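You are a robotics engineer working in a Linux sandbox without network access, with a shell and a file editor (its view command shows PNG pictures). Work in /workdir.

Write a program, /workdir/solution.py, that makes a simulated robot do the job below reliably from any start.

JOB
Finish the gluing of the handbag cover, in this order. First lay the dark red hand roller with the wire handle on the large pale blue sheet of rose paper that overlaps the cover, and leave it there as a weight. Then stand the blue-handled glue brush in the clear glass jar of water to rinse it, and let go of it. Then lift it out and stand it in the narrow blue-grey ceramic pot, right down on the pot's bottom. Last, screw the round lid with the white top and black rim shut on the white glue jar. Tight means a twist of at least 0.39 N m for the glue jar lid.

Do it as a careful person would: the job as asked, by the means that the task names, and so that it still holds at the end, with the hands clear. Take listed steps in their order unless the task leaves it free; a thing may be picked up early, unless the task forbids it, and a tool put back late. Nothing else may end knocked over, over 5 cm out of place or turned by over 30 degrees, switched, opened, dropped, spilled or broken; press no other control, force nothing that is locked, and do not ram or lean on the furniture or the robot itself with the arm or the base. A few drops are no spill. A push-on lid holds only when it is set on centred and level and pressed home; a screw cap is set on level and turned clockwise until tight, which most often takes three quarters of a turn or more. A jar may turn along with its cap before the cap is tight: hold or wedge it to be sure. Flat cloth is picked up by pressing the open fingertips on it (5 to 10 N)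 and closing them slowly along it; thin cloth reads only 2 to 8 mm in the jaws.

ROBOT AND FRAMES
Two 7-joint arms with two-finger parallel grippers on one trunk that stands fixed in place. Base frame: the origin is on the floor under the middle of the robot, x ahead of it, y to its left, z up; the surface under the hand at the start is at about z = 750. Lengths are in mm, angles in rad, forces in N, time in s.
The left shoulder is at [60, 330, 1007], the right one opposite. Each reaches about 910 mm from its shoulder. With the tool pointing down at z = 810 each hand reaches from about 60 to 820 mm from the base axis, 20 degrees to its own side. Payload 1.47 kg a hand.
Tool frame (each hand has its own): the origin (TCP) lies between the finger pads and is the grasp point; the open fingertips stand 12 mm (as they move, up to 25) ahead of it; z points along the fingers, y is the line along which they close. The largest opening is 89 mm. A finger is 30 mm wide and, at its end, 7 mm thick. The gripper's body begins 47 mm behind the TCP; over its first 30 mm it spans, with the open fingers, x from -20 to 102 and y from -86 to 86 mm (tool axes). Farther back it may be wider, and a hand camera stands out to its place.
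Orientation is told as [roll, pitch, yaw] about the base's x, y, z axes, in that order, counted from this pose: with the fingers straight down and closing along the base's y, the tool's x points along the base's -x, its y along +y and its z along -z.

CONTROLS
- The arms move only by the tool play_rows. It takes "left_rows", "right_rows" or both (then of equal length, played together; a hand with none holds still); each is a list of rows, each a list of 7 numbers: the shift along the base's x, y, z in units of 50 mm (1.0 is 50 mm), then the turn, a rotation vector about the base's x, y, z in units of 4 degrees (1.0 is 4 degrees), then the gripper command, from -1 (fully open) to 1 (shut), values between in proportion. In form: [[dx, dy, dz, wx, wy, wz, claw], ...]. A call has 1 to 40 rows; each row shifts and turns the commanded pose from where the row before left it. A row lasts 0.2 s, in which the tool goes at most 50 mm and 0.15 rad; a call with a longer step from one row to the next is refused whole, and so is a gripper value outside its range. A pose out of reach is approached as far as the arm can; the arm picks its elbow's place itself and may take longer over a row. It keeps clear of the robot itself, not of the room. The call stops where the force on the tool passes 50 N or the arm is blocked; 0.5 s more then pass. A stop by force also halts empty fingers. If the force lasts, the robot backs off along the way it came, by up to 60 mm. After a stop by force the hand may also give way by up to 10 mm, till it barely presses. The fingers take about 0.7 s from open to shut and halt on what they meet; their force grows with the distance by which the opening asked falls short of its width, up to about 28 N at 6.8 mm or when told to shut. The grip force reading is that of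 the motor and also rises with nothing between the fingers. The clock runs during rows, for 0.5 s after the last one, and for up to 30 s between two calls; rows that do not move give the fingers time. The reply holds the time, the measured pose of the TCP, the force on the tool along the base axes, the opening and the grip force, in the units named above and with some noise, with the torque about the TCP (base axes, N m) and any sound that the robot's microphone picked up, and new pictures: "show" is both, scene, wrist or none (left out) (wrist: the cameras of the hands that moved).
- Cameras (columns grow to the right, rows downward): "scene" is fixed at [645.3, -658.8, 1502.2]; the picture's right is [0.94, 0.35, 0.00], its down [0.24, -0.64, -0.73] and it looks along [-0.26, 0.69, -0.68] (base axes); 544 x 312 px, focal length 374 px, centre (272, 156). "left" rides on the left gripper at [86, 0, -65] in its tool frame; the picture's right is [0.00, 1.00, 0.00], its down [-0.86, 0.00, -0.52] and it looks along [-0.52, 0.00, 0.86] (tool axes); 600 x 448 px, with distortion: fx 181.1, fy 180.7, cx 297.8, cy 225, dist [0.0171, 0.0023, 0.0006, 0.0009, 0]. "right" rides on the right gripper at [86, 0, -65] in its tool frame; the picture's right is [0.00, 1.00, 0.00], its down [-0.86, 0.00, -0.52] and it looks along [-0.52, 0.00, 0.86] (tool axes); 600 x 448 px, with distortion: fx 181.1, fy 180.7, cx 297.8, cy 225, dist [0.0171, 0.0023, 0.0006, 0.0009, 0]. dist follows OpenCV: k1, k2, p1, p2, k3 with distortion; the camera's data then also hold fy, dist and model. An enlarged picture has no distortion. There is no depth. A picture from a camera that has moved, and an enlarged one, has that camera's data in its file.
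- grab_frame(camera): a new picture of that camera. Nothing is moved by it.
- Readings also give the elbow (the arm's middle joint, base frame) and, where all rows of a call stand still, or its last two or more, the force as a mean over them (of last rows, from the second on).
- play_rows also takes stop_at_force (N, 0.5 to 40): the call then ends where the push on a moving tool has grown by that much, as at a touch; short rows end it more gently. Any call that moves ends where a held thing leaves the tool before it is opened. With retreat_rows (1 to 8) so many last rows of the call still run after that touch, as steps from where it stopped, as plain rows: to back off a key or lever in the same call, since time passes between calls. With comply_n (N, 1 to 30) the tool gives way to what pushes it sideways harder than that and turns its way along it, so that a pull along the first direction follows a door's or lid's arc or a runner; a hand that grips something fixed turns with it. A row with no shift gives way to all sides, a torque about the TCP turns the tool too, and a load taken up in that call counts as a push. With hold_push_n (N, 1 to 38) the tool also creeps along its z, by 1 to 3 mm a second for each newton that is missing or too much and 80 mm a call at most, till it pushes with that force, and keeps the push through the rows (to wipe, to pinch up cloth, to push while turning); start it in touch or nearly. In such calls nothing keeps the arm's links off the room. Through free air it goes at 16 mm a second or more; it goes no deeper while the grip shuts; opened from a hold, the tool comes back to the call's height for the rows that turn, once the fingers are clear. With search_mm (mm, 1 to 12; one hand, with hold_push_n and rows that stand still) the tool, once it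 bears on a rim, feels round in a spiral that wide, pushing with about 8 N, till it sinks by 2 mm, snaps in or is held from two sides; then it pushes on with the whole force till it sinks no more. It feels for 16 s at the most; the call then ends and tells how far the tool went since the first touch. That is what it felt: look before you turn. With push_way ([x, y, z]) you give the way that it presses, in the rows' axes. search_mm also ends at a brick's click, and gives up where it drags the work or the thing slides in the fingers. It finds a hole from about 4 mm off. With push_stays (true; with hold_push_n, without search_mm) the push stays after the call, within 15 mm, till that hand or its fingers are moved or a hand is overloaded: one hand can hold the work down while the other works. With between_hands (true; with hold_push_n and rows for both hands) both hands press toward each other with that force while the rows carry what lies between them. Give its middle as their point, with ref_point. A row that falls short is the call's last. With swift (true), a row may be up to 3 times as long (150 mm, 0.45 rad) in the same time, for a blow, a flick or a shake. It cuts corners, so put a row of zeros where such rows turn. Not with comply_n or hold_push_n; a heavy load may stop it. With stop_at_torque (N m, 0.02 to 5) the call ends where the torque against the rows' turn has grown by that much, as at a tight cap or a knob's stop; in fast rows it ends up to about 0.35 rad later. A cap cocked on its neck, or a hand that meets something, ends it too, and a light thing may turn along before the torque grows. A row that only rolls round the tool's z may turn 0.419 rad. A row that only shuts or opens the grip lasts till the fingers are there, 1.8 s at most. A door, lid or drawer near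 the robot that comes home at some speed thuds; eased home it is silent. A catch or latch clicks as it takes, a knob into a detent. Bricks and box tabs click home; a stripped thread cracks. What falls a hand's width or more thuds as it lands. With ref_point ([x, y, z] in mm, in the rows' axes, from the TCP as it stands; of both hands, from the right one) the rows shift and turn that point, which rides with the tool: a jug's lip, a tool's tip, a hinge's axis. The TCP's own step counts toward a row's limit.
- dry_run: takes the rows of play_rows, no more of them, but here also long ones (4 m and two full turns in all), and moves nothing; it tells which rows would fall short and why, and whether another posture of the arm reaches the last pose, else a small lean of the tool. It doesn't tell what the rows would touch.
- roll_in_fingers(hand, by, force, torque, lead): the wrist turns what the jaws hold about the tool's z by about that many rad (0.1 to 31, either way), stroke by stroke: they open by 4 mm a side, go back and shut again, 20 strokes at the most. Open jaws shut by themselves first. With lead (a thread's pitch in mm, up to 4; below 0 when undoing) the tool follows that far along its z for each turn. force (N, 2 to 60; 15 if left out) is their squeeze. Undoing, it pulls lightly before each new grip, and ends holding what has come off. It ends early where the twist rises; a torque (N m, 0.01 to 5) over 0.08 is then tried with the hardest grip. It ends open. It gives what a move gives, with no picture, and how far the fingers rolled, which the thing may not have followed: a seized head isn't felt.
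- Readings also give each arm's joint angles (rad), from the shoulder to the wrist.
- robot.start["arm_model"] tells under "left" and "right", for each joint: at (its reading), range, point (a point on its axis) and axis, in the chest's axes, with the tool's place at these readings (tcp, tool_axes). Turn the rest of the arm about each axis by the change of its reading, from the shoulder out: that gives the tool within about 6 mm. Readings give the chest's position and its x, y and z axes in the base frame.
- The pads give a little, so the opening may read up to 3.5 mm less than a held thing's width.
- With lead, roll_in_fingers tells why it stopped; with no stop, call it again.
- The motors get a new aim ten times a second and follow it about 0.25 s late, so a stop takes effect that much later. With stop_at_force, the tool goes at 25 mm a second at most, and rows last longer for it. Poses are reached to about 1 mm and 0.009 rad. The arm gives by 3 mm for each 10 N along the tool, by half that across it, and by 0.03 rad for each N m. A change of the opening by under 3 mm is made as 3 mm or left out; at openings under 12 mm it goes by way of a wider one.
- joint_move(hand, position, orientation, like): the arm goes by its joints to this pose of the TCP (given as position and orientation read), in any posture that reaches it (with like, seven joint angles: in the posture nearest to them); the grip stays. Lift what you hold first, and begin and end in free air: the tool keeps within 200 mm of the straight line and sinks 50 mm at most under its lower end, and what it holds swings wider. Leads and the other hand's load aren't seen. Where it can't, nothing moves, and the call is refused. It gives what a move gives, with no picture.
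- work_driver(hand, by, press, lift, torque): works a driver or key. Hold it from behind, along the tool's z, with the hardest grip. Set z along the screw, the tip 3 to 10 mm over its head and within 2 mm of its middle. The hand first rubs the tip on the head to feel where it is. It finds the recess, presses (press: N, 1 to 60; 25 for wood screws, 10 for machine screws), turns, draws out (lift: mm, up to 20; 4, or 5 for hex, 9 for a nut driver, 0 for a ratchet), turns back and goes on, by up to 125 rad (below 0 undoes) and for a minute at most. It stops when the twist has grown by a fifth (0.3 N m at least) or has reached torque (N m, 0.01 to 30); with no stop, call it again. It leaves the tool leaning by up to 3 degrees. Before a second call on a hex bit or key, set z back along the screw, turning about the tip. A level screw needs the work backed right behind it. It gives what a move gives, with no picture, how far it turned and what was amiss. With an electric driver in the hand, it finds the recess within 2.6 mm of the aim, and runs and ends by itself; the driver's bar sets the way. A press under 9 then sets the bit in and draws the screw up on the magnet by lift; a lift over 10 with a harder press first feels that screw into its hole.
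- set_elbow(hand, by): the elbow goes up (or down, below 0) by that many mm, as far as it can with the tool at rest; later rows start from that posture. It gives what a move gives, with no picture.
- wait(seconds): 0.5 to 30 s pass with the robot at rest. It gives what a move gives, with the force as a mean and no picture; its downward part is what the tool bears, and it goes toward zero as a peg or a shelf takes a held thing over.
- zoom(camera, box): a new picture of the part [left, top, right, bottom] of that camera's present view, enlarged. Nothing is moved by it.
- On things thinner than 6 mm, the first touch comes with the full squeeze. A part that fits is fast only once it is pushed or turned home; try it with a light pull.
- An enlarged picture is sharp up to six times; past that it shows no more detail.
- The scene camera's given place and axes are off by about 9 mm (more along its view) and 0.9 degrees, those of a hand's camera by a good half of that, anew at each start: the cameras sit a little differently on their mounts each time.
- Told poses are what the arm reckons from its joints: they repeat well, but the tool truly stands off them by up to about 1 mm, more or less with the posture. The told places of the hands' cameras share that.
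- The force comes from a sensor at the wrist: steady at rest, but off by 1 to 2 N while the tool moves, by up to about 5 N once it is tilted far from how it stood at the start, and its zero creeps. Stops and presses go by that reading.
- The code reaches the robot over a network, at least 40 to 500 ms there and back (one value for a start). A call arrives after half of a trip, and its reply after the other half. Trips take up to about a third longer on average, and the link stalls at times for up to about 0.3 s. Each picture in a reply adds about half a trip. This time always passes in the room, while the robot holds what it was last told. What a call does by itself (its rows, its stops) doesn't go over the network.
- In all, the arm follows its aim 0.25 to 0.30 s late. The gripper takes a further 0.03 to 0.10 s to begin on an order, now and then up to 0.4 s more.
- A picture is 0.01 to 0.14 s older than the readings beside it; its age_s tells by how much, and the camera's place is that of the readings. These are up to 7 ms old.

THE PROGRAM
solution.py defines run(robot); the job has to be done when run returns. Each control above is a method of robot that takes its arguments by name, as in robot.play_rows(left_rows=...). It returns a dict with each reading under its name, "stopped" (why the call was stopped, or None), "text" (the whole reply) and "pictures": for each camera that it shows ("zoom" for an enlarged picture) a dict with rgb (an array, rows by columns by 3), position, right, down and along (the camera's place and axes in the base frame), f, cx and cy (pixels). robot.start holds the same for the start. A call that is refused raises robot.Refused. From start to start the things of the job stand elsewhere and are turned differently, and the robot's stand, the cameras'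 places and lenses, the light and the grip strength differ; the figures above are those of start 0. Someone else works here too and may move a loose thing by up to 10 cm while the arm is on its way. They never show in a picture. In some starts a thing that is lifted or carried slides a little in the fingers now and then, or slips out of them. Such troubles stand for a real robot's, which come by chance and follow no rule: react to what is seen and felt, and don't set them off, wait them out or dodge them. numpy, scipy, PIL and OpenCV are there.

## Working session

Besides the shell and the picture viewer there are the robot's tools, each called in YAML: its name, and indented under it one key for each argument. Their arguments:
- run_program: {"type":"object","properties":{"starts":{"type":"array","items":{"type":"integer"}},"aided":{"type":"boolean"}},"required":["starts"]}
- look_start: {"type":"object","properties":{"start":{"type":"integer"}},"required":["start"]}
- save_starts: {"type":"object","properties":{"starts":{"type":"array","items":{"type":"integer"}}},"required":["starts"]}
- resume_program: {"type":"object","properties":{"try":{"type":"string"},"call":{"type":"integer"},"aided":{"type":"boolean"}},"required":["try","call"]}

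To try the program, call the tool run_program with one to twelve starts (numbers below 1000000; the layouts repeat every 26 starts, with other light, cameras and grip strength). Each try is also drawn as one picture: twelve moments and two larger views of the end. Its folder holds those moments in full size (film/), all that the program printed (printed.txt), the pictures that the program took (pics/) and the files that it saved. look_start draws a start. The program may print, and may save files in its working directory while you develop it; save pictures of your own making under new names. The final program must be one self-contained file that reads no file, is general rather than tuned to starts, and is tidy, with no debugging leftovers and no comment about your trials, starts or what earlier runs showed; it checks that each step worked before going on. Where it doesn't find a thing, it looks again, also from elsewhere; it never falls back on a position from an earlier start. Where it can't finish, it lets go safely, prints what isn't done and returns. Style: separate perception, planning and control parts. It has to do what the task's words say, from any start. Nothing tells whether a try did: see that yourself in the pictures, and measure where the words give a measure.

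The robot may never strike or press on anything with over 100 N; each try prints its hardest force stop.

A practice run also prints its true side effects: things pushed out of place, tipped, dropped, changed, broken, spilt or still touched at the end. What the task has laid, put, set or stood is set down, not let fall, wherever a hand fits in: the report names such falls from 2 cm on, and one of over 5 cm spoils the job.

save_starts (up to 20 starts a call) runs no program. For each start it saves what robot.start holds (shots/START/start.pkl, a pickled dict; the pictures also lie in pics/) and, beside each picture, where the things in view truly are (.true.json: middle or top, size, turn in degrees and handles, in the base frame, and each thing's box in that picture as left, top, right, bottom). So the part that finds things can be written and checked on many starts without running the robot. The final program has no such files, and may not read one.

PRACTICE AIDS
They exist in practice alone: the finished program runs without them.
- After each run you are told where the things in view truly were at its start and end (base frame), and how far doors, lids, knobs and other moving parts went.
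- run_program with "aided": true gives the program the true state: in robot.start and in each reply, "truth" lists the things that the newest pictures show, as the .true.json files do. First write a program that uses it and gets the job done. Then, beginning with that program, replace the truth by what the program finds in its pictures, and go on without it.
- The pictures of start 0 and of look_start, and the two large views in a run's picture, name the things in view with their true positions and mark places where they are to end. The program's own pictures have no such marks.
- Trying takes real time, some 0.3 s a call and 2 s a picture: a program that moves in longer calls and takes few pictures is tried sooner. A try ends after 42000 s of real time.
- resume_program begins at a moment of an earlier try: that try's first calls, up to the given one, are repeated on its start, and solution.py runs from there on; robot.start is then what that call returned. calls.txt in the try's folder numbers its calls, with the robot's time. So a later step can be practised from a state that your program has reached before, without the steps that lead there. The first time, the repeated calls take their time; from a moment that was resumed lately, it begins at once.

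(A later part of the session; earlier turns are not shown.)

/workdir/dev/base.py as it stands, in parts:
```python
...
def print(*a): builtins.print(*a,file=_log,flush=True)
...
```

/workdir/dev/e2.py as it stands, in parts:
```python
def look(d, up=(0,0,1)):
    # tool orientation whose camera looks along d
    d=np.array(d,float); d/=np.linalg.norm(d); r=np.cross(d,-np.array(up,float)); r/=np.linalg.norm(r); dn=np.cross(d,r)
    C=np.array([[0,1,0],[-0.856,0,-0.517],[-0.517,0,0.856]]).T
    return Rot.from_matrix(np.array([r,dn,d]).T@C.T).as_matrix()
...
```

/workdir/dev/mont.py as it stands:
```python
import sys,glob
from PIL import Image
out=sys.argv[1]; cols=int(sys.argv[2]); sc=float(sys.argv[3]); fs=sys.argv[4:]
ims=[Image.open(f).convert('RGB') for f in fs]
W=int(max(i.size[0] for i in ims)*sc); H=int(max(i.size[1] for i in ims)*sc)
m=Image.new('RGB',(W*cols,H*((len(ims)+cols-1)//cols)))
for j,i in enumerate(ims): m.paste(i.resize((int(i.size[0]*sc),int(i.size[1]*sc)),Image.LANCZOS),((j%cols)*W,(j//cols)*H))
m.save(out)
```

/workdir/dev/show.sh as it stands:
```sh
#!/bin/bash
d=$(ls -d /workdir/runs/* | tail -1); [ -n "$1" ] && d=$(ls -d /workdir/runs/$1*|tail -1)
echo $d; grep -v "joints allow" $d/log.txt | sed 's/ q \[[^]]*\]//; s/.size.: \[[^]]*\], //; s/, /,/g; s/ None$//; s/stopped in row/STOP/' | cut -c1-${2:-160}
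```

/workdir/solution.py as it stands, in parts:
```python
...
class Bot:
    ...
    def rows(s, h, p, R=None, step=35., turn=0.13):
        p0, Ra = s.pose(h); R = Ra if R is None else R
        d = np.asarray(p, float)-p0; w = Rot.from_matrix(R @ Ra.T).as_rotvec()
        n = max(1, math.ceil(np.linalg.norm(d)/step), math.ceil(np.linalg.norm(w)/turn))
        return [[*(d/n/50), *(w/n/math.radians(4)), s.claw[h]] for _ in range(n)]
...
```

run_program:
  starts: [0]
  aided: true

```text
start 0: the program ran to its end; ended at 96 s after 60 calls; force stops 0; side effects: glue jar is still touched; glue jar/cap is still touched; picture: runs/006_start0/film.png
truly, at the start (base frame, mm): brayer middle [547.0, -90.0, 753.0], turned -78.0 degrees; rose paper middle [568.0, 147.0, 751.0], its own corners [[452.0, 203.0, 750.0], [477.0, 57.0, 750.0], [684.0, 92.0, 750.0], [659.0, 238.0, 751.0]], 100% lying open; glue brush middle [270.0, -97.0, 757.0], turned 0.0 degrees; rinse jar top [269.0, 191.0, 755.0], turned -121.0 degrees; brush pot top [287.0, -335.0, 755.0], turned -2.0 degrees; glue jar middle [394.0, -85.0, 787.0], turned -64.0 degrees; rinsing jar middle [269.0, 191.0, 797.0], turned -121.0 degrees; brush pot middle [287.0, -335.0, 792.0], turned -2.0 degrees; bone folder middle [485.0, -284.0, 753.0], turned -76.0 degrees; ink dauber middle [580.0, -240.0, 783.0], turned -90.0 degrees; handbag cover middle [591.0, 175.0, 750.0], turned -80.0 degrees; brayer roller middle [597.0, -79.0, 761.0], turned to 0.0 degrees (shut 0.0, open 360.0); rubber stamp middle [590.0, -325.0, 763.0], turned -78.0 degrees; handbag cover spine middle [580.0, 238.0, 751.0], turned to -0.4 degrees (shut 90.0, open 0.0); eraser middle [545.0, -405.0, 756.0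], turned -20.0 degrees; handbag cover back panel middle [569.0, 297.0, 757.0], turned to -7.8 degrees (shut 90.0, open 0.0)
truly, at the end (base frame, mm): brayer middle [547.0, -90.0, 753.0], turned -78.0 degrees; rose paper middle [568.0, 147.0, 751.0], its own corners [[452.0, 203.0, 750.0], [477.0, 57.0, 750.0], [684.0, 92.0, 750.0], [659.0, 238.0, 751.0]], 100% lying open; glue brush middle [270.0, -97.0, 757.0], turned 0.0 degrees; brush pot top [287.0, -335.0, 755.0], turned -2.0 degrees; glue jar middle [393.0, -81.0, 787.0], turned -70.0 degrees; glue jar lid middle [393.0, -81.0, 820.0], turned 95.0 degrees; brayer roller middle [597.0, -79.0, 761.0], turned to 0.0 degrees (shut 0.0, open 360.0); bone folder middle [485.0, -284.0, 753.0], turned -76.0 degrees; ink dauber middle [580.0, -240.0, 783.0], turned -90.0 degrees; pencil middle [657.0, -65.0, 754.0], turned -62.0 degrees; brush pot middle [287.0, -335.0, 792.0], turned -2.0 degrees; rubber stamp middle [590.0, -325.0, 763.0], turned -78.0 degrees; handbag cover middle [591.0, 175.0, 750.0], turned -80.0 degrees; ink pad lid middle [737.0, -70.0, 762.0], turned -116.0 degrees; ink pad middle [737.0, -70.0, 756.0], turned -116.0 degrees; handbag cover spine middle [580.0, 238.0, 751.0], turned to -0.4 degrees (shut 90.0, open 0.0)
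truly, parts that move: brayer roller turns from 0 (shut) to 360 (open) degrees: 0 at the start, 0 to 0 on the way, 0 at the end; handbag cover spine turns from 90 (shut) to 0 (open) degrees: -0.4 at the start, -0.4 to -0.4 on the way, -0.4 at the end; handbag cover back panel turns from 90 (shut) to 0 (open) degrees: -7.8 at the start, -7.8 to -7.8 on the way, -7.8 at the end
```

```bash
/workdir/dev/show.sh "" 200 | sed "s/'name': //; s/'centre'://; s/'foot_top_z'://"
```

```text
/workdir/runs/006_start0
move t 1.8 left [329.4,250.0,1049.8] [-0.003,-0.003,0.002] F [-0.2,-0.1,-0.4] T [0.0,-0.03,0.0] gap 88.7 0.1
move t 3.0 right [450.2,-300.2,1049.3] [0.0,0.002,0.0] F [0.4,0.5,-0.3] T [-0.08,0.05,0.01] gap 88.7 0.0
jm t 6.0 left [369.6,-18.5,905.5] [-0.005,-0.876,-1.217] F [0.4,-0.3,0.2] T [0.04,0.05,-0.02] gap 88.7 0.0
jm t 12.3 right [658.8,-165.0,927.2] [0.004,-0.264,0.782] F [0.0,-0.1,0.2] T [0.0,0.02,-0.01] gap 88.7 0.0
grip t 13.5 right [658.8,-164.9,927.2] [0.004,-0.264,0.782] F [0.0,-0.1,0.3] T [0.0,0.02,-0.01] gap 76.0 0.0
move t 15.1 right [658.3,-165.7,791.2] [0.004,-0.264,0.782] F [0.2,0.4,0.3] T [-0.08,0.06,-0.01] gap 76.0 0.0
move t 17.1 right [659.3,-164.7,777.7] [0.004,-0.262,0.782] F [-0.3,0.2,1.9] T [-0.17,0.13,-0.03] gap 76.0 0.2 STOP 7 (right hand): the force on the tool changed by as much as was asked; the commanded
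move t 17.9 right [659.1,-164.7,778.7] [0.004,-0.264,0.782] F [0.1,0.2,0.2] T [-0.05,0.04,-0.01] gap 76.0 0.0
grip t 19.5 right [659.1,-164.7,778.7] [0.004,-0.264,0.782] F [0.2,0.1,0.4] T [-0.03,0.05,-0.01] gap 60.8 27.6
[ 6.39646318 -0.24957859 28.00023159]
move t 21.1 right [658.9,-165.5,878.4] [0.004,-0.264,0.782] F [-0.1,0.2,0.4] T [-0.04,0.01,-0.02] gap 60.8 27.8
   TRUTH {'glue jar lid', [660.0,-165.0,856.0],'yaw': -90.0,'tilt': 0, [850.0,863.0]}
move t 22.5 left [375.1,-32.5,833.0] [-0.005,-0.876,-1.217] F [0.2,-0.3,0.5] T [0.08,0.05,-0.02] gap 88.7 0.0
move t 25.6 left [390.4,-75.9,794.2] [-0.004,-0.874,-1.216] F [0.4,-0.7,0.3] T [0.09,0.05,-0.01] gap 88.7 0.1
grip t 27.3 left [390.0,-76.0,794.5] [-0.005,-0.874,-1.216] F [0.2,-0.4,0.3] T [0.06,0.02,-0.02] gap 65.5 28.0
   TRUTH {'glue jar', [393.0,-85.0,787.0],'yaw': -64.0,'tilt': 0, [750.0,824.0]}
move t 30.7 right [464.7,-166.3,879.6] [0.0,-0.262,2.36] F [0.1,-0.3,0.0] T [0.03,0.02,-0.03] gap 60.8 27.3
move t 33.0 right [393.3,-86.2,878.0] [-0.007,-0.258,2.358] F [0.3,0.1,-0.2] T [-0.02,0.06,0.0] gap 60.8 27.8
move t 34.6 right [395.0,-86.1,855.3] [0.002,-0.262,2.354] F [0.1,-0.1,0.0] T [0.0,0.04,-0.01] gap 60.8 28.3
move t 35.4 right [394.8,-85.9,856.2] [0.0,-0.262,2.354] F [0.2,-0.2,-0.1] T [0.01,0.04,-0.02] gap 60.8 27.6
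search t 41.2 right [393.7,-86.2,845.6] [0.004,-0.256,2.355] F [1.2,0.0,0.6] T [0.02,0.03,-0.01] gap 60.8 27.8 STOP 5 (right hand): it sank and bears again,or is held from two sides; the commanded pos
   TEXT the right tool went since the first touch: [-1.7,-0.4,-7.1]
   TEXT STOP 5 (right hand): it sank and bears again,or is held from two sides; the commanded pose is now the measured one
   TRUTH {'glue jar', [393.0,-85.0,787.0],'yaw': -64.0,'tilt': 0, [750.0,824.0]}
   TRUTH {'glue jar lid', [393.0,-85.0,823.0],'yaw': 0.0,'tilt': 0, [817.0,829.0]}
turn t 43.9 right [393.2,-86.1,844.9] [0.002,-0.259,1.485] F [-1.1,-1.6,5.0] T [-0.06,0.12,0.06] gap 60.8 28.0
wait t 45.5 right [393.0,-86.1,844.8] [0.002,-0.259,1.485] F [-1.3,-1.8,5.2] T [-0.04,0.11,0.04] gap 60.8 27.7
 t 45.5 left [389.7,-75.6,794.4] [-0.009,-0.873,-1.215] F [2.3,0.3,0.0] T [0.17,-0.03,-0.04] gap 65.5 27.5
   TRUTH {'glue jar', [393.0,-85.0,787.0],'yaw': -64.0,'tilt': 0, [750.0,824.0]}
   TRUTH {'glue jar lid', [393.0,-85.0,822.0],'yaw': -50.0,'tilt': 0, [816.0,829.0]}
grip t 47.2 right [394.0,-86.0,844.4] [-0.002,-0.256,1.484] F [2.6,0.2,-1.8] T [-0.04,-0.07,-0.08] gap 73.5 0.1
move t 49.3 right [395.5,-86.8,843.3] [0.005,-0.262,2.355] F [1.8,-2.0,2.1] T [0.08,-0.02,-0.13] gap 74.5 0.2
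grip t 50.7 right [394.8,-86.5,844.1] [0.002,-0.262,2.351] F [1.6,-2.7,4.3] T [-0.05,0.05,-0.05] gap 61.2 27.3
turn t 53.3 right [392.8,-87.2,843.8] [0.004,-0.264,1.487] F [-0.2,-4.1,6.1] T [-0.21,0.05,0.04] gap 61.2 27.6
wait t 54.9 right [392.8,-87.1,843.8] [0.004,-0.264,1.487] F [0.2,-3.9,5.5] T [-0.15,0.04,0.05] gap 61.2 27.1
 t 54.9 left [389.7,-74.7,794.3] [-0.009,-0.871,-1.215] F [0.3,2.8,0.1] T [0.05,-0.05,-0.02] gap 65.5 27.8
   TRUTH {'glue jar', [393.0,-84.0,787.0],'yaw': -64.0,'tilt': 0, [750.0,824.0]}
   TRUTH {'glue jar lid', [393.0,-84.0,822.0],'yaw': -101.0,'tilt': 0, [816.0,828.0]}
grip t 57.0 right [392.8,-87.6,843.1] [0.0,-0.26,1.485] F [2.7,-0.1,-2.3] T [-0.06,-0.07,-0.06] gap 73.5 0.0
move t 59.1 right [396.9,-86.1,842.7] [0.009,-0.263,2.346] F [1.9,-3.1,2.0] T [0.03,-0.07,-0.16] gap 74.5 1.1
grip t 61.2 right [396.2,-86.5,844.2] [0.005,-0.263,2.354] F [-1.4,-5.3,7.4] T [-0.07,0.1,-0.05] gap 61.6 27.8
turn t 63.8 right [394.1,-87.1,843.7] [0.005,-0.262,1.491] F [-2.9,-7.0,6.5] T [-0.17,-0.01,0.05] gap 61.6 27.9
wait t 65.4 right [394.0,-86.9,843.7] [0.003,-0.26,1.487] F [-1.4,-6.2,5.4] T [-0.04,0.01,0.05] gap 61.6 27.7
 t 65.4 left [391.1,-73.6,794.3] [-0.01,-0.873,-1.211] F [1.4,5.0,0.6] T [0.05,0.04,0.0] gap 65.2 27.8
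   TRUTH {'glue jar', [394.0,-83.0,787.0],'yaw': -64.0,'tilt': 0, [750.0,824.0]}
   TRUTH {'glue jar lid', [394.0,-83.0,821.0],'yaw': -151.0,'tilt': 0, [815.0,828.0]}
grip t 68.0 right [393.5,-88.3,844.0] [0.004,-0.258,1.493] F [0.5,-0.1,0.3] T [-0.03,0.06,0.0] gap 74.5 0.0
move t 70.0 right [397.3,-84.6,843.5] [0.003,-0.267,2.339] F [2.9,-2.6,2.1] T [0.07,-0.04,-0.18] gap 74.9 0.8
grip t 71.6 right [396.8,-85.4,844.5] [0.003,-0.267,2.344] F [-0.2,-5.0,6.8] T [-0.02,0.06,-0.05] gap 61.6 27.5
turn t 74.2 right [394.7,-85.8,844.0] [0.004,-0.263,1.473] F [-2.3,-6.6,4.6] T [-0.16,0.03,0.04] gap 61.6 28.2
wait t 75.8 right [394.7,-85.8,844.0] [0.004,-0.265,1.473] F [-1.9,-6.4,4.1] T [-0.15,0.01,0.05] gap 61.6 27.8
 t 75.8 left [391.7,-73.4,794.3] [-0.011,-0.871,-1.208] F [1.6,5.7,1.1] T [0.07,0.07,0.03] gap 65.2 27.5
   TRUTH {'glue jar', [395.0,-83.0,787.0],'yaw': -64.0,'tilt': 0, [750.0,824.0]}
   TRUTH {'glue jar lid', [395.0,-83.0,821.0],'yaw': 158.0,'tilt': 0, [815.0,827.0]}
grip t 78.5 right [394.1,-87.1,843.7] [0.002,-0.263,1.475] F [2.4,0.6,-0.9] T [-0.01,-0.02,-0.09] gap 73.5 0.1
move t 80.5 right [397.3,-83.5,844.5] [-0.003,-0.271,2.351] F [3.2,-2.6,1.9] T [0.09,0.01,-0.17] gap 74.5 0.9
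grip t 82.1 right [396.8,-85.0,846.5] [0.007,-0.265,2.351] F [-2.6,-7.6,10.2] T [-0.03,0.13,-0.04] gap 61.2 28.2
turn t 84.7 right [394.1,-85.0,845.9] [0.003,-0.26,1.491] F [-2.4,-8.3,6.8] T [-0.21,0.05,0.36] gap 61.2 27.7
wait t 86.3 right [394.1,-84.9,845.9] [0.003,-0.26,1.491] F [-2.3,-8.1,6.8] T [-0.2,0.06,0.36] gap 61.2 27.3
 t 86.3 left [390.9,-73.0,794.6] [-0.014,-0.871,-1.215] F [1.6,7.4,1.6] T [0.08,0.14,-0.29] gap 65.2 27.5
   TRUTH {'glue jar', [394.0,-82.0,787.0],'yaw': -65.0,'tilt': 1, [750.0,825.0]}
   TRUTH {'glue jar lid', [394.0,-82.0,821.0],'yaw': 107.0,'tilt': 1, [814.0,827.0]}
grip t 88.9 right [393.4,-87.1,846.3] [0.003,-0.259,1.497] F [0.5,-0.3,0.6] T [-0.01,0.05,-0.01] gap 73.5 0.0
move t 91.0 right [397.5,-82.5,845.1] [-0.002,-0.269,2.335] F [3.4,-2.0,1.2] T [0.01,0.0,-0.16] gap 73.9 1.5
grip t 92.6 right [396.7,-84.4,846.3] [0.005,-0.269,2.332] F [-0.7,-8.2,6.0] T [-0.19,0.02,-0.03] gap 60.8 27.7
turn t 94.3 right [394.7,-83.4,846.5] [0.004,-0.267,2.119] F [-0.1,-0.2,0.1] T [0.03,0.03,-0.18] gap 60.8 27.9 STOP 4 (right hand): the torque grew by the amount asked; the commanded pose is now the m
   TEXT STOP 4 (right hand): the torque grew by the amount asked; the commanded pose is now the measured one
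wait t 95.8 right [394.9,-83.4,846.5] [0.002,-0.267,2.119] F [0.2,-0.3,0.3] T [0.0,0.04,-0.14] gap 60.8 27.7
 t 95.8 left [390.7,-74.0,794.5] [-0.011,-0.869,-1.22] F [0.1,-0.4,0.1] T [0.08,0.06,0.11] gap 64.4 25.2
   TRUTH {'glue jar', [393.0,-81.0,787.0],'yaw': -70.0,'tilt': 0, [750.0,824.0]}
   TRUTH {'glue jar lid', [393.0,-81.0,820.0],'yaw': 95.0,'tilt': 0, [814.0,827.0]}
```

```bash
cd /workdir; P=runs/006_start0/pics; f=($(ls $P/*.png)); python3 dev/mont.py v/a.png 3 0.8 ${f[5]} ${f[7]} ${f[8]} ${f[9]} ${f[10]} ${f[-2]}
cat > dev/hh.py <<'E'
import numpy as np, math
from scipy.spatial import cKDTree
from scipy.spatial.transform import Rotation as Rot
R0=np.diag([-1.,1,-1]); D=math.radians
def rot(v): return Rot.from_rotvec(v).as_matrix()
def lean(az,th,down=True): return rot([0,0,az])@rot([0,-th,0])@(np.eye(3) if down else rot([0,0,math.pi]))@R0
def tip(gap): return -30.04+math.sqrt(55**2-(gap/2-8.9)**2)
def box(x,y,z,s=2.5):
    g=[np.linspace(a,b,max(2,int((b-a)/s)+1)) for a,b in (x,y,z)]
    P=np.stack(np.meshgrid(*g,indexing='ij'),-1); m=np.ones(P.shape[:3],bool); m[1:-1,1:-1,1:-1]=False
    return P[m]
def hand(g):
    h=g/2;t=tip(g); S=[box((-15.5,15.5),(h,h+7),(t-42,t)),box((-10,10),(h+7,h+14),(t-50,t-10))]
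    for a,b,w in [((h+12,t-47),(h+41,t-77),15),((h+12,t-47),(20,-74),15),((h+41,t-77),(40,-84),7)]:
        for k in np.linspace(0,1,12):
            y,z=np.array(a)*(1-k)+np.array(b)*k; S.append(box((-w,w),(y-5,y+5),(z-5,z+5),3))
    S=np.vstack(S); S=[S,S*[1,-1,1]]
    for z in np.arange(-47,-150,-3.): w=24+(-47-z)*13/103; S.append(box((-w,w),(-52,52),(z-3,z),3))
    S+= [box((-58,-33),(-15,15),(-121,-82)),box((75,108),(-13,13),(-100,-68)),box((-40,40),(-40,40),(-280,-150),4)]
    return np.vstack(S)
HA=hand(65.5)
for down,th,zc,loc in [(1,50,789,(-2,0,11)),(1,50,785,(-6,0,13)),(1,52,788,(-8,0,13)),(1,45,778,(-8,0,13)),(1,40,772,(-8,0,13)),(1,35,772,(-8,0,13)),(1,45,782,(-10,0,15)),(0,70,780,(0,0,12)),(0,65,774,(0,0,12)),(0,60,772,(0,0,12)),(0,55,772,(0,0,12))]:
    R=lean(0,D(th),down); A=(HA-loc)@R.T+[0,0,zc]; T=cKDTree(A)
    lid=np.array([[31*math.cos(a),31*math.sin(a),z] for a in np.linspace(0,6.3,60) for z in (814,825,845)])
    print('down' if down else 'up',th,zc,loc,'table %.0f lid %.0f'%(A[:,2].min()-750,T.query(lid)[0].min()),end=' | ')
    for lam in (0,15,25):
        print('lam',lam,end=': ')
        for a in (0,15,25,35):
            R=lean(math.pi+D(a),D(lam)); l=np.array([6.4,0,28.]) if lam==15 else np.array([0,0,22.]) if lam==0 else np.array([12,0,28.5])
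            print('%.0f'%min(T.query((hand(g)-l)@R.T+[0,0,814])[0].min() for g in (61,70)),end=' ')
    print()
E
python3 dev/hh.py
```

```text
down 50 789 (-2, 0, 11) table 6 lid 2 | lam 0: 1 0 0 0 lam 15: 4 1 1 0 lam 25: 7 2 1 0 
down 50 785 (-6, 0, 13) table -0 lid 6 | lam 0: 4 1 1 1 lam 15: 11 5 2 0 lam 25: 14 5 1 0 
down 52 788 (-8, 0, 13) table -4 lid 7 | lam 0: 5 1 2 1 lam 15: 12 7 4 1 lam 25: 15 7 2 1 
down 45 778 (-8, 0, 13) table 3 lid 5 | lam 0: 8 3 1 1 lam 15: 13 3 0 1 lam 25: 10 1 1 1 
down 40 772 (-8, 0, 13) table 2 lid 1 | lam 0: 3 1 0 0 lam 15: 7 0 0 0 lam 25: 7 0 0 0 
down 35 772 (-8, 0, 13) table 3 lid 1 | lam 0: 0 0 0 0 lam 15: 3 0 0 0 lam 25: 1 1 0 0 
down 45 782 (-10, 0, 15) table 7 lid 8 | lam 0: 7 3 2 0 lam 15: 13 7 1 1 lam 25: 13 4 1 0 
up 70 780 (0, 0, 12) table 8 lid 13 | lam 0: 2 1 2 1 lam 15: 22 19 14 10 lam 25: 24 20 16 13 
up 65 774 (0, 0, 12) table 7 lid 13 | lam 0: 0 0 0 0 lam 15: 18 14 10 6 lam 25: 25 18 15 12 
up 60 772 (0, 0, 12) table 5 lid 9 | lam 0: 0 0 0 0 lam 15: 7 3 1 1 lam 25: 16 13 10 7 
up 55 772 (0, 0, 12) table 5 lid 4 | lam 0: 0 0 0 0 lam 15: 0 0 0 0 lam 25: 6 2 1 0 
```

View /workdir/v/a.png

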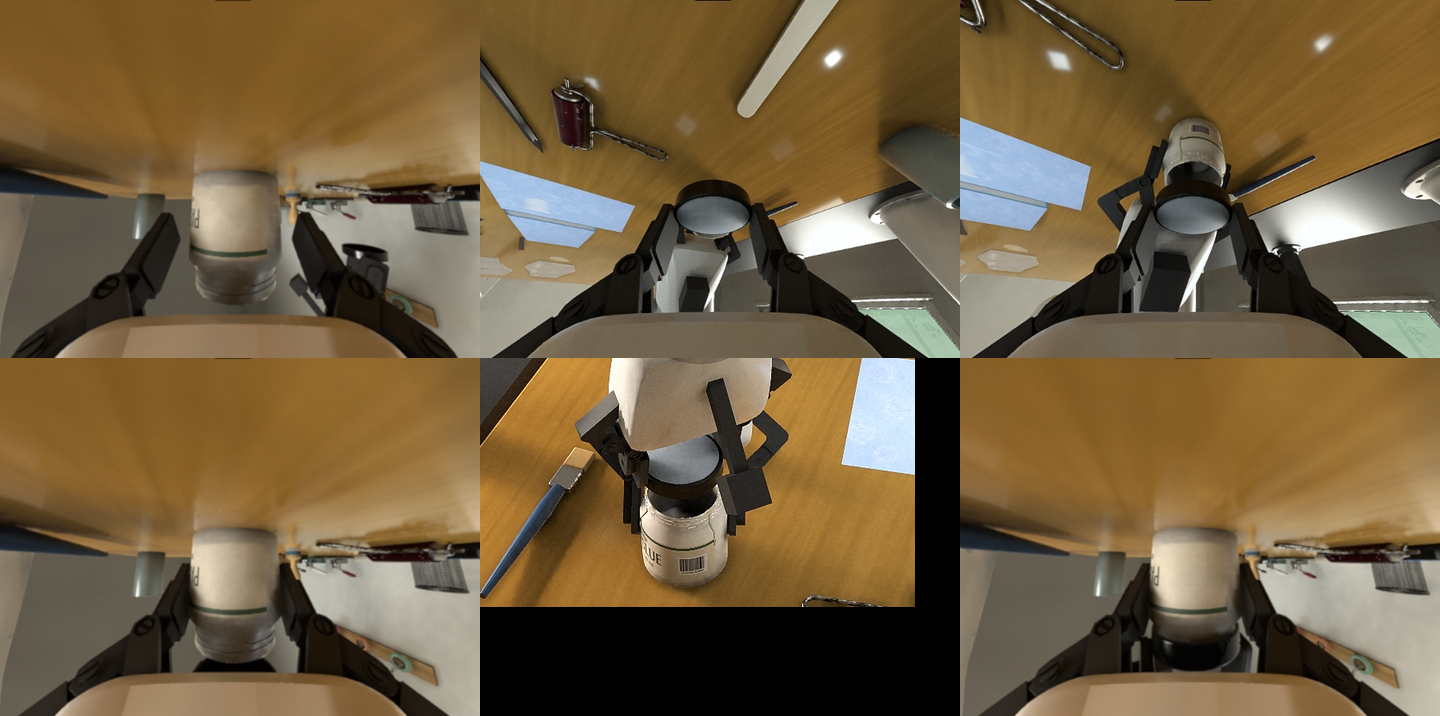

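```bash
mkdir -p /workdir/src && cd /workdir/src && cat > 00_head.py <<'E'
"""Finish the gluing of the handbag cover.

The roller is laid on the rose paper, the brush is rinsed in the glass and stood
in the pot, and the lid is screwed onto the glue jar while the other hand holds it.

Parts: shapes and geometry, perception, planning, control, and the job itself.
Lengths are in mm, angles in rad, forces in N, torques in N m; poses are 4 x 4
matrices in the base frame.
"""
import itertools
import math
from collections import namedtuple
from functools import cached_property

import cv2
import numpy as np
from scipy import ndimage, optimize
from scipy.spatial.transform import Rotation

deg = math.radians


class Setback(Exception):
    """A step did not go as planned; it can be tried again after a new look."""


E
cat > 10_geometry.py <<'E'
# =============================================================================
# Shapes and geometry
# =============================================================================

TABLE = 750.0
UP = np.array([0.0, 0.0, 1.0])
SIDES = {"left": 1.0, "right": -1.0}
FINGERS_DOWN = np.diag([-1.0, 1.0, -1.0])
OPEN = 89.0

Vessel = namedtuple("Vessel", "radius body height rim mouth")
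VESSELS = {
    "glass": Vessel(radius=35.0, body=95.0, height=95.0, rim=35.0, mouth=32.5),
    "pot": Vessel(radius=26.0, body=85.0, height=85.0, rim=26.0, mouth=22.0),
    "jar": Vessel(radius=33.0, body=55.0, height=74.0, rim=27.3, mouth=25.0),
}
VESSEL_FLOOR = 5.0
LID_RADIUS, LID_TOP_RADIUS, LID_HEIGHT = 31.0, 27.8, 12.5
PAPER_SIZE = (210.0, 148.0)
ROLLER_RADIUS, ROLLER_WIDTH, ROLLER_HANDLE = 11.0, 59.0, 106.0
BRUSH_LENGTH, BRUSH_HANDLE, BRUSH_FERRULE = 175.0, 127.0, 24.0
BRUSH_PROFILE = ([0.0, 50.0, 100.0, 127.0], [3.0, 5.3, 7.0, 5.5])  # from the handle's end: radius

# A brush is told by the end of its handle and the direction from there to the bristles.
Brush = namedtuple("Brush", "end way")


def unit(v):
    v = np.asarray(v, float)
    return v / np.linalg.norm(v, axis=-1, keepdims=True)


def distance(a, b):
    return float(np.linalg.norm(np.asarray(a) - b))


def wrap(angle):
    return (angle + math.pi) % (2 * math.pi) - math.pi


def heading(azimuth):
    """Level unit vector(s) at the given azimuth(s)."""
    return np.stack([np.cos(azimuth), np.sin(azimuth), np.zeros_like(azimuth)], -1)


def azimuth_of(v):
    return math.atan2(v[1], v[0])


def raised(xy, height=0.0):
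    """The point(s) that high over the table."""
    xy = np.asarray(xy, float)[..., :2]
    return np.concatenate([xy, np.full(xy.shape[:-1] + (1,), TABLE + height)], -1)


def turn(vector):
    return Rotation.from_rotvec(np.asarray(vector, float)).as_matrix()


def turn_vector(matrix):
    return Rotation.from_matrix(matrix).as_rotvec()


def turn_between(a, b):
    """Rotation vector of the shortest turn from direction a to direction b."""
    axis = np.cross(a, b)
    sine = np.linalg.norm(axis)
    return axis * (math.atan2(sine, np.dot(a, b)) / max(sine, 1e-9))


def make_pose(rotation, point, local=(0.0, 0.0, 0.0)):
    """The pose with this rotation whose point `local` lies at `point`."""
    pose = np.eye(4)
    pose[:3, :3] = rotation
    pose[:3, 3] = np.asarray(point, float) - rotation @ np.asarray(local, float)
    return pose


def shifted(pose, by):
    return make_pose(pose[:3, :3], pose[:3, 3] + by)


def turned(pose, vector, point):
    """The pose after a turn about an axis through `point`."""
    return make_pose(turn(vector), point, point) @ pose


def to_base(pose, points):
    return np.asarray(points, float) @ pose[:3, :3].T + pose[:3, 3]


def to_local(pose, points):
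    return (np.asarray(points, float) - pose[:3, 3]) @ pose[:3, :3]


def leaning(azimuth, lean, camera_below=True):
    """Tool axes with the fingers `lean` off straight down, toward `azimuth`, closing level."""
    roll = 0.0 if camera_below else math.pi
    return turn(UP * azimuth) @ turn([0.0, -lean, 0.0]) @ turn(UP * roll) @ FINGERS_DOWN


def interpolate(start, goal, step, step_turn):
    """Poses on the straight way from start (left out) to goal."""
    shift = goal[:3, 3] - start[:3, 3]
    vector = turn_vector(goal[:3, :3] @ start[:3, :3].T)
    count = max(1, math.ceil(max(np.linalg.norm(shift) / step, np.linalg.norm(vector) / step_turn)))
    return [make_pose(turn(vector * k) @ start[:3, :3], start[:3, 3] + shift * k)
            for k in np.arange(1, count + 1) / count]


def densify(path, step, step_turn):
    """The path with poses put in between, its first pose left out."""
    return [pose for a, b in zip(path, path[1:]) for pose in interpolate(a, b, step, step_turn)]


def fingertip(gap):
    """How far the fingertips stand ahead of the TCP; the fingers swing on 55 mm links."""
    return math.sqrt(55.0 ** 2 - (gap / 2 - 8.9) ** 2) - 30.0


def hand_boxes(gap):
    """The hand as boxes in the tool frame: array of (low corner, high corner)."""
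    y, z = gap / 2, fingertip(gap)
    finger = [
        [(-15.5, y, z - 42), (15.5, y + 7, z)],
        [(-11, y + 7, z - 42), (11, y + 14, z - 10)],
        [(-15, y + 2, z - 58), (15, y + 27, z - 42)],
        [(-15, y - 8, z - 72), (15, y + 40, z - 58)],
        [(-8, 30, -90), (8, y + 51, z - 68)],
    ]
    mirrored = [[(a[0], -b[1], a[2]), (b[0], -a[1], b[2])] for a, b in finger]
    body = [
        [(-27, -52, -80), (27, 52, -47)],
        [(-37, -52, -150), (37, 52, -80)],
        [(-40, -53, -250), (40, 53, -150)],
        [(-58, -16, -122), (-30, 16, -82)],
        [(30, -6, -128), (80, 6, -88)],
        [(73, -14, -101), (109, 14, -67)],
    ]
    return np.array(finger + mirrored + body, float)


def box_corners(boxes):
    """The eight corners of each box."""
    choice = np.array(list(itertools.product((0, 1), repeat=3)))
    return boxes[:, choice, np.arange(3)]


def brush_points(brush, along):
    return brush.end + np.multiply.outer(along, brush.way)


def brush_tip(brush):
    return brush_points(brush, BRUSH_LENGTH)


def brush_to_base(pose, brush):
    return Brush(to_base(pose, brush.end), pose[:3, :3] @ brush.way)


def brush_to_local(pose, brush):
    return brush_to_base(np.linalg.inv(pose), brush)


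E
cat > 30_kinematics.py <<'E'
# =============================================================================
# Planning
# =============================================================================

class Chain:
    """Kinematics of one arm, from the model that the robot tells."""

    RELAXED = np.array([0.6, 0.0, -0.4, 2.0, 0.0, 1.2, 0.0])

    def __init__(self, start, side):
        model = start["arm_model"][side]
        chest = make_pose(np.array(start["chest axes"]).T, start["chest position"])
        self.zero = np.array(model["at"])
        self.low, self.high = np.array(model["range"]).T
        self.points = to_base(chest, model["point"])
        self.axes = unit(np.array(model["axis"]) @ chest[:3, :3].T)
        self.tool = chest @ make_pose(turn(turn_vector(np.array(model["tool_axes"]).T)), model["tcp"])
        self.shoulder = self.points[0]
        self._cross = np.cross(np.eye(3)[None], self.axes[:, None])

    def forward(self, joints):
        """For rows of joint angles: the tool's poses, and the joints' points and axes."""
        angle = (np.atleast_2d(joints) - self.zero)[..., None, None]
        spin = np.eye(3) + np.sin(angle) * self._cross + (1 - np.cos(angle)) * (self._cross @ self._cross)
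        links = np.zeros(spin.shape[:2] + (4, 4))
        links[..., :3, :3] = spin
        links[..., :3, 3] = self.points - np.einsum("njab,jb->nja", spin, self.points)
        links[..., 3, 3] = 1.0
        for j in range(1, 7):
            links[:, j] = links[:, j - 1] @ links[:, j]
        points = np.einsum("njab,jb->nja", links[..., :3, :3], self.points) + links[..., :3, 3]
        axes = np.einsum("njab,jb->nja", links[..., :3, :3], self.axes)
        return links[:, -1] @ self.tool, points, axes

    def solve(self, pose, seeds, rounds):
        """Damped least squares from each seed: the joint angles, and which of them got there."""
        joints = np.array(np.atleast_2d(seeds), float)
        for left in range(rounds, -1, -1):
            tool, points, axes = self.forward(joints)
            error = np.hstack([(pose[:3, 3] - tool[:, :3, 3]) / 300.0,
                               turn_vector(pose[:3, :3] @ tool[:, :3, :3].transpose(0, 2, 1))])
            miss = np.linalg.norm(error, axis=1)
            if left == 0 or miss.max() < 1e-3:
                return joints, miss < 4e-3
            jacobian = np.concatenate([np.cross(axes, tool[:, None, :3, 3] - points) / 300.0, axes], 2)
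            normal = jacobian.transpose(0, 2, 1) @ jacobian + 1e-3 * np.eye(6)
            step = (jacobian @ np.linalg.solve(normal, error[..., None]))[..., 0]
            joints += step / np.maximum(1.0, np.abs(step).max(1, keepdims=True) / 0.4)

    def margin(self, joints):
        """How far the posture is from the nearest joint stop."""
        return np.minimum(joints - self.low, self.high - joints).min(-1)

    def strain(self, joints):
        """Grows as a posture gets odd, stretched, or near a joint stop or the wrist's dead point."""
        q = np.atleast_2d(joints)
        odd = ((q - self.RELAXED) ** 2) @ np.array([0.08, 0.1, 0.12, 0.0, 0.1, 0.05, 0.0])
        return (odd + 4 * np.maximum(0, 0.35 - self.margin(q)) + 3 * np.maximum(0, 0.9 - q[:, 3])
                + 2 * np.maximum(0, 0.3 - np.abs(q[:, 5])))

    def postures(self, pose):
        """Different elbow-up postures that reach the pose, the most relaxed first."""
        seeds = np.array([[0.0, 0.0, swing, 2.0, roll, bend, 0.0] for swing in (0.3, -0.4, -1.1)
                          for roll, bend in ((0.0, 1.2), (1.3, 1.0), (-1.3, 1.0), (0.0, -0.6))])
        wrist = to_base(pose, [0.0, 0.0, -247.0]) - self.shoulder
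        seeds[:, 0] = self.axes[0, 2] * azimuth_of(wrist) - seeds[:, 2]
        tool, _, axes = self.forward(seeds)
        seeds[:, 6] = np.einsum("na,na->n", turn_vector(pose[:3, :3] @ tool[:, :3, :3].transpose(0, 2, 1)), axes[:, 6])
        joints, reached = self.solve(pose, seeds, 25)
        joints[:, ::2] = wrap(joints[:, ::2])
        elbow = self.forward(joints)[1][:, 3]
        joints = joints[reached & (self.margin(joints) > 0.08) & (elbow[:, 2] > self.shoulder[2] + 60)]
        distinct = []
        for q in joints[np.argsort(self.strain(joints))] if len(joints) else []:
            if all(np.abs(q - other).max() > 0.35 for other in distinct):
                distinct.append(q)
        return distinct

    def track(self, joints, poses):
        """The postures along a dense path, or None where the arm cannot follow it smoothly."""
        result = []
        for pose in poses:
            (following,), (reached,) = self.solve(pose, joints, 8)
            if not reached or self.margin(following) < 0.05 or np.abs(following - joints).max() > 0.7:
                return None
            joints = following
            result.append(joints)
        return np.array(result)

    def balls(self, joints):
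        """The arm from its foot to the wrist as a string of balls: centres and radii."""
        (tool,), (points,), _ = self.forward(joints)
        foot = self.shoulder - UP * 260
        flange = to_base(tool, [0.0, 0.0, -247.0])
        knots = [foot, self.shoulder, points[3], points[5], flange, tool[:3, 3] - 170 * tool[:3, 2]]
        links = zip(knots, knots[1:], (5, 6, 8, 3, 3), (62.0, 68.0, 62.0, 52.0, 45.0))
        return np.vstack([np.c_[np.linspace(a, b, count), np.full(count, radius)] for a, b, count, radius in links])


E
cd /workdir/dev; cat > t_kin.py <<'E'
import re,glob,pickle,time
exec(open('../src/00_head.py').read()+open('../src/10_geometry.py').read()+open('../src/30_kinematics.py').read())
s=pickle.load(open('../shots/0/start.pkl','rb'))
C={h:Chain(s,h) for h in SIDES}
errs=[]
for f in ['../runs/005_start0/log.txt','../runs/006_start0/log.txt']:
    for l in open(f):
        m=re.search(r'(left|right) (\[.*?\]) (\[.*?\]).* q (\[.*?\])',l)
        if not m: continue
        h=m[1];p,o,q=[np.array(eval(m[i])) for i in (2,3,4)]
        T=C[h].forward(q)[0][0]; R=Rotation.from_euler('xyz',o).as_matrix()@FINGERS_DOWN
        errs.append([distance(T[:3,3],p),np.linalg.norm(turn_vector(T[:3,:3]@R.T))])
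        if l.startswith('jm') or (l.startswith('move t 5') ):
            t=time.time(); P=C[h].postures(make_pose(R,p)); print(h,q,round(time.time()-t,3)); print(np.round(P[:2],2), np.round(C[h].strain(P),2))
print(np.max(errs,0))
E
python3 t_kin.py
```

```text
right [ 0.878  0.41  -0.487  1.812  0.23   0.977 -3.063] 0.004
[[ 0.14  0.39  0.35  1.81 -0.15  0.97 -2.8 ]
 [ 2.6  -0.86 -1.83  1.76 -0.88  1.25 -2.36]] [0.51 0.72]
right [-0.101 -0.977  0.124  2.894  0.911  1.37  -1.868] 0.003
[[-0.13 -0.98  0.15  2.89  0.93  1.39 -1.88]
 [ 0.29 -1.   -0.18  2.93  0.69  1.14 -1.67]] [0.59 0.64 0.82 0.84]
right [ 0.291 -0.59   0.878  2.417 -0.391  0.932 -1.635] 0.003
[[ 1.06 -0.35  0.24  2.37 -0.79  1.15 -1.33]
 [ 1.61 -0.35 -0.24  2.36 -0.92  1.28 -1.23]] [0.14 0.18 0.3  0.34 0.47 0.49 0.98]
right [ 0.833 -0.185  0.337  2.419 -0.321  0.122 -2.695] 0.003
[[ 2.09 -0.26 -0.91  2.34 -1.02  0.29 -2.18]
 [ 1.47 -0.18 -0.32  2.38 -0.7   0.18 -2.4 ]] [0.38 0.41 0.46 0.62 1.09]
right [ 0.243  0.106  0.838  2.293 -1.726  0.077 -1.447] 0.003
[[ 1.62  0.13 -0.18  2.36  1.27 -0.27  2.19]
 [ 1.    0.15  0.48  2.32  1.39 -0.35  2.02]] [0.41 0.42 0.54 0.71 0.98 0.99 1.95]
left [ 2.108 -1.318 -1.573  2.599 -1.923  0.559 -2.505] 0.003
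[[ 0.68  0.1  -0.27  2.62 -1.2  -0.66 -2.6 ]
 [-0.08  0.11  0.5   2.63 -1.17 -0.6  -2.66]] [0.32 0.43 0.44 0.47 0.48 0.49 0.49 0.65 1.09 1.26]
right [ 0.738  0.454 -0.604  1.703  0.518  0.89   2.272] 0.003
[[ 0.44  0.4  -0.24  1.72  0.32  0.84  2.39]
 [ 0.75  0.46 -0.62  1.7   0.53  0.9   2.26]] [0.04 0.06 0.09 0.2  0.72]
right [ 0.663  0.072 -0.143  2.344  0.358  0.836  1.058] 0.003
[[ 0.87  0.08 -0.35  2.34  0.38  0.84  1.04]
 [ 0.25  0.07  0.27  2.35  0.32  0.83  1.09]] [0.03 0.08 0.14 0.24]
[1.21062979 0.0033761 ]
```

```bash
cd /workdir/src && cat > 40_control.py <<'E'
# =============================================================================
# Control
# =============================================================================

class Link:
    """The robot, and the newest readings that it gave."""

    def __init__(self, robot):
        self.robot = robot
        self.readings = robot.start

    def call(self, name, **arguments):
        plain = {key: np.asarray(value).tolist() for key, value in arguments.items()}
        reply = getattr(self.robot, name)(**plain)
        if name not in ("dry_run", "grab_frame", "zoom"):
            self.readings = reply
        return reply


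class Hand:
    """One arm with its gripper and its camera."""

    BRISK, STEADY, SLOW, CREEP = (40.0, 0.14), (24.0, 0.10), (8.0, 0.05), (2.5, 0.02)  # per row

    def __init__(self, link, side):
        self.link, self.side = link, side
        self.chain = Chain(link.robot.start, side)
        self.opening = min(self.gap + 0.3, OPEN)

    def _reading(self, name):
        return np.array(self.link.readings[f"{self.side}_{name}"])

    @property
    def pose(self):
        rotation = Rotation.from_euler("xyz", self._reading("orientation")).as_matrix() @ FINGERS_DOWN
        return make_pose(rotation, self._reading("position"))

    @property
    def joints(self):
        return self._reading("joint angles")

    @property
    def gap(self):
        return float(self._reading("finger_gap"))

    @property
    def force(self):
        return self._reading("contact_force")

    def twist_about(self, point):
        """The torque on the tool about the upright through `point`."""
        lever = (self.pose[:3, 3] - point) / 1000.0
        return float((self._reading("wrist_torque") + np.cross(lever, self.force))[2])

    def _row(self, shift=(0.0, 0.0, 0.0), vector=(0.0, 0.0, 0.0)):
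        return [*np.divide(shift, 50.0), *np.divide(vector, deg(4)), 1.0 - 2.0 * self.opening / OPEN]

    def _rows(self, poses):
        return [self._row(b[:3, 3] - a[:3, 3], turn_vector(b[:3, :3] @ a[:3, :3].T))
                for a, b in zip([self.pose, *poses], poses)]

    def _play(self, rows, **options):
        """Play the rows; the reason why they were stopped, or None."""
        for first in range(0, len(rows), 40):
            reply = self.link.call("play_rows", **{f"{self.side}_rows": rows[first:first + 40]}, **options)
            if reply["stopped"]:
                return reply["stopped"]
        return None

    def follow(self, path, pace=BRISK, **options):
        return self._play(self._rows(densify([self.pose, *path], *pace)), **options)

    def jump(self, pose, joints):
        """Go to the pose by the joints, into the given posture; whether the robot agreed and got there."""
        angles = Rotation.from_matrix(pose[:3, :3] @ FINGERS_DOWN).as_euler("xyz")
        try:
            self.link.call("joint_move", hand=self.side, position=pose[:3, 3], orientation=angles, like=joints)
        except self.link.robot.Refused:
            return False
        return distance(self.pose[:3, 3], pose[:3, 3]) < 10.0

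    def set_opening(self, opening):
        self.opening = opening
        self._play([self._row()] * 3)

    def picture(self):
        return self.link.call("grab_frame", camera=self.side)["pictures"][self.side]

    def enlargement(self, box):
        return self.link.call("zoom", camera=self.side, box=np.round(box).astype(int))["pictures"]["zoom"]


E
cd ../dev; cat > c1.py <<'E'
import pickle
def run(robot):
    link=Link(robot); H={s:Hand(link,s) for s in SIDES}; out=[]; log=open('log.txt','w')
    def go(h,pose):
        for q in h.chain.postures(pose)[:3]:
            ok=h.jump(pose,q); print(h.side,ok,np.round(q,2),np.round(h.joints,2),link.readings['t'],file=log,flush=True)
            if ok: return
    def park(h):
        s=SIDES[h.side]; go(h,make_pose(leaning(-s*deg(55),deg(20)),[270,s*520,1120]))
    def shot(h,tag):
        r=link.call('grab_frame',camera=h.side)
        out.append(dict(tag=tag,side=h.side,pic=r['pictures'][h.side],pose=h.pose,gap=h.gap,joints={s:H[s].joints for s in H},truth=r.get('truth')))
    for h in H.values(): park(h)
    for h in H.values():
        s=SIDES[h.side]
        for az,lean,back in ((-0,0,170),(115,-18,90),(225,8,200)):
            az=s*deg(az); cam=np.array([470,s*170,1130])-heading(az)*back
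            go(h,make_pose(leaning(az,deg(lean)),cam,[86,0,-65])); shot(h,'survey')
        park(h)
    shot(H['left'],'park'); shot(H['right'],'park')
    r=robot.dry_run(left_rows=[[2,0,0,0,0,0,-1],[20,0,0,0,0,0,-1]]); print(r,file=log)
    r=robot.dry_run(left_rows=[[2,0,0,0,0,0,-1]]); print(r,file=log)
    pickle.dump(out,open('shots.pkl','wb'))
E
cat ../src/00_head.py ../src/10_geometry.py ../src/30_kinematics.py ../src/40_control.py c1.py > ../solution.py
```

```text
(no output)
```

run_program:
  starts: [1]
  aided: true

```text
start 1: the program ran to its end; ended at 42 s after 20 calls; force stops 0; side effects: none; picture: runs/007_start1/film.png
truly, at the start (base frame, mm): brayer middle [597.0, -90.0, 753.0], turned -78.0 degrees; rose paper middle [618.0, 147.0, 751.0], its own corners [[502.0, 203.0, 750.0], [527.0, 57.0, 750.0], [734.0, 92.0, 750.0], [709.0, 238.0, 751.0]], 100% lying open; glue brush middle [320.0, -97.0, 757.0], turned 0.0 degrees; rinse jar top [283.0, 65.0, 755.0], turned -108.0 degrees; brush pot top [405.0, -177.0, 755.0], turned -35.0 degrees; glue jar middle [443.0, 36.0, 787.0], turned 103.0 degrees; brush pot middle [405.0, -177.0, 792.0], turned -35.0 degrees; rinsing jar middle [283.0, 65.0, 797.0], turned -108.0 degrees; bone folder middle [535.0, -284.0, 753.0], turned -76.0 degrees; ink dauber middle [630.0, -240.0, 783.0], turned -90.0 degrees; rubber stamp middle [640.0, -325.0, 763.0], turned -78.0 degrees; brayer roller middle [647.0, -79.0, 761.0], turned to 0.0 degrees (shut 0.0, open 360.0); eraser middle [595.0, -405.0, 756.0], turned -20.0 degrees; glue jar lid middle [710.0, -164.0, 756.0], turned -90.0 degrees; rubber stamp middle [705.0, -345.0, 763.0], turned -98.0 degrees; handbag cover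 middle [641.0, 175.0, 750.0], turned -80.0 degrees
truly, at the end (base frame, mm): brayer middle [597.0, -90.0, 753.0], turned -78.0 degrees; rose paper middle [618.0, 147.0, 751.0], its own corners [[502.0, 203.0, 750.0], [527.0, 57.0, 750.0], [734.0, 92.0, 750.0], [709.0, 238.0, 751.0]], 100% lying open; glue brush middle [320.0, -97.0, 757.0], turned 0.0 degrees; rinse jar top [283.0, 65.0, 755.0], turned -108.0 degrees; brush pot top [405.0, -177.0, 755.0], turned -35.0 degrees; glue jar middle [443.0, 36.0, 787.0], turned 103.0 degrees
truly, parts that move: brayer roller turns from 0 (shut) to 360 (open) degrees: 0 at the start, 0 to 0 on the way, 0 at the end; handbag cover spine turns from 90 (shut) to 0 (open) degrees: -0.4 at the start, -0.4 to -0.4 on the way, -0.4 at the end; handbag cover back panel turns from 90 (shut) to 0 (open) degrees: -7.8 at the start, -7.8 to -7.8 on the way, -7.8 at the end; handbag cover top strip turns from 90 (shut) to 0 (open) degrees: 97.9 at the start, 97.9 to 97.9 on the way, 97.9 at the end
```

```bash
cd /workdir; d=$(ls -d runs/*|tail -1); cut -c1-700 $d/log.txt; f=($(ls $d/pics/*.png)); python3 dev/mont.py v/a.png 3 0.9 ${f[@]:3}
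```

```text
left True [ 0.02 -0.81 -0.63  2.15 -0.1   1.64  1.71] [ 0.04 -0.82 -0.65  2.15 -0.11  1.64  1.73] 5.5
right True [ 0.02 -0.81 -0.63  2.14 -0.1   1.64  1.71] [ 0.05 -0.82 -0.65  2.14 -0.11  1.64  1.73] 11.0
left True [ 0.74 -0.41 -0.23  2.15 -0.09  1.39 -2.6 ] [ 0.78 -0.41 -0.26  2.14 -0.1   1.4  -2.59] 16.8
left True [ 0.73 -0.25 -0.37  2.15  0.15  1.01 -0.85] [ 0.69 -0.24 -0.34  2.14  0.16  1.01 -0.86] 20.1
left True [ 0.5   0.13 -0.42  1.56  0.16  1.55  0.86] [ 0.47  0.13 -0.39  1.57  0.16  1.54  0.86] 23.3
left True [ 0.02 -0.81 -0.63  2.15 -0.1   1.64  1.71] [ 0.05 -0.82 -0.65  2.14 -0.11  1.64  1.73] 25.7
right True [ 0.74 -0.41 -0.23  2.15 -0.09  1.39 -2.6 ] [ 0.75 -0.4  -0.24  2.14 -0.09  1.4  -2.6 ] 31.4
right True [ 0.73 -0.25 -0.37  2.15  0.15  1.01 -0.85] [ 0.68 -0.25 -0.33  2.15  0.16  1.01 -0.85] 34.7
right True [ 0.5   0.13 -0.42  1.56  0.16  1.55  0.86] [ 0.47  0.13 -0.38  1.57  0.15  1.54  0.86] 37.9
right True [ 0.02 -0.81 -0.63  2.14 -0.1   1.64  1.71] [ 0.05 -0.82 -0.65  2.14 -0.11  1.64  1.73] 41.0
{'stopped': None, 'text': 'left hand would fall short: row 2 (row 2: the arm is stretched; short by 688.0 mm and 0.0 rad; no clear posture reaches the last pose from here)', 'left hand would fall short': 'row 2 (row 2: the arm is stretched; short by 688.0 mm and 0.0 rad; no clear posture reaches the last pose from here)', 'truth': [{'name': 'brayer', 'centre': [597.0, -90.0, 753.0], 'size': [92.0, 108.0, 11.0], 'yaw': -78.0, 'tilt': 5, 'foot_top_z': [743.0, 764.0]}, {'name': 'rose paper', 'centre': [618.0, 147.0, 751.0], 'corners': [[734.0, 92.0, 750.0], [709.0, 238.0, 751.0], [502.0, 203.0, 750.0], [527.0, 57.0, 750.0]], 'top_z': 751.0, 'own_corners': [[502.0, 203.0, 750.0], [527.0, 57.0, 7
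{'stopped': None, 'text': 'every row is in reach', 'every row is in reach': '', 'truth': [{'name': 'brayer', 'centre': [597.0, -90.0, 753.0], 'size': [92.0, 108.0, 11.0], 'yaw': -78.0, 'tilt': 5, 'foot_top_z': [743.0, 764.0]}, {'name': 'rose paper', 'centre': [618.0, 147.0, 751.0], 'corners': [[734.0, 92.0, 750.0], [709.0, 238.0, 751.0], [502.0, 203.0, 750.0], [527.0, 57.0, 750.0]], 'top_z': 751.0, 'own_corners': [[502.0, 203.0, 750.0], [527.0, 57.0, 750.0], [734.0, 92.0, 750.0], [709.0, 238.0, 751.0]], 'lies_open': 1.0}, {'name': 'glue brush', 'centre': [320.0, -97.0, 757.0], 'size': [20.0, 14.0, 175.0], 'yaw': 0.0, 'tilt': 87, 'foot_top_z': [746.0, 769.0]}, {'name': 'rinse jar', 'top': [28
```

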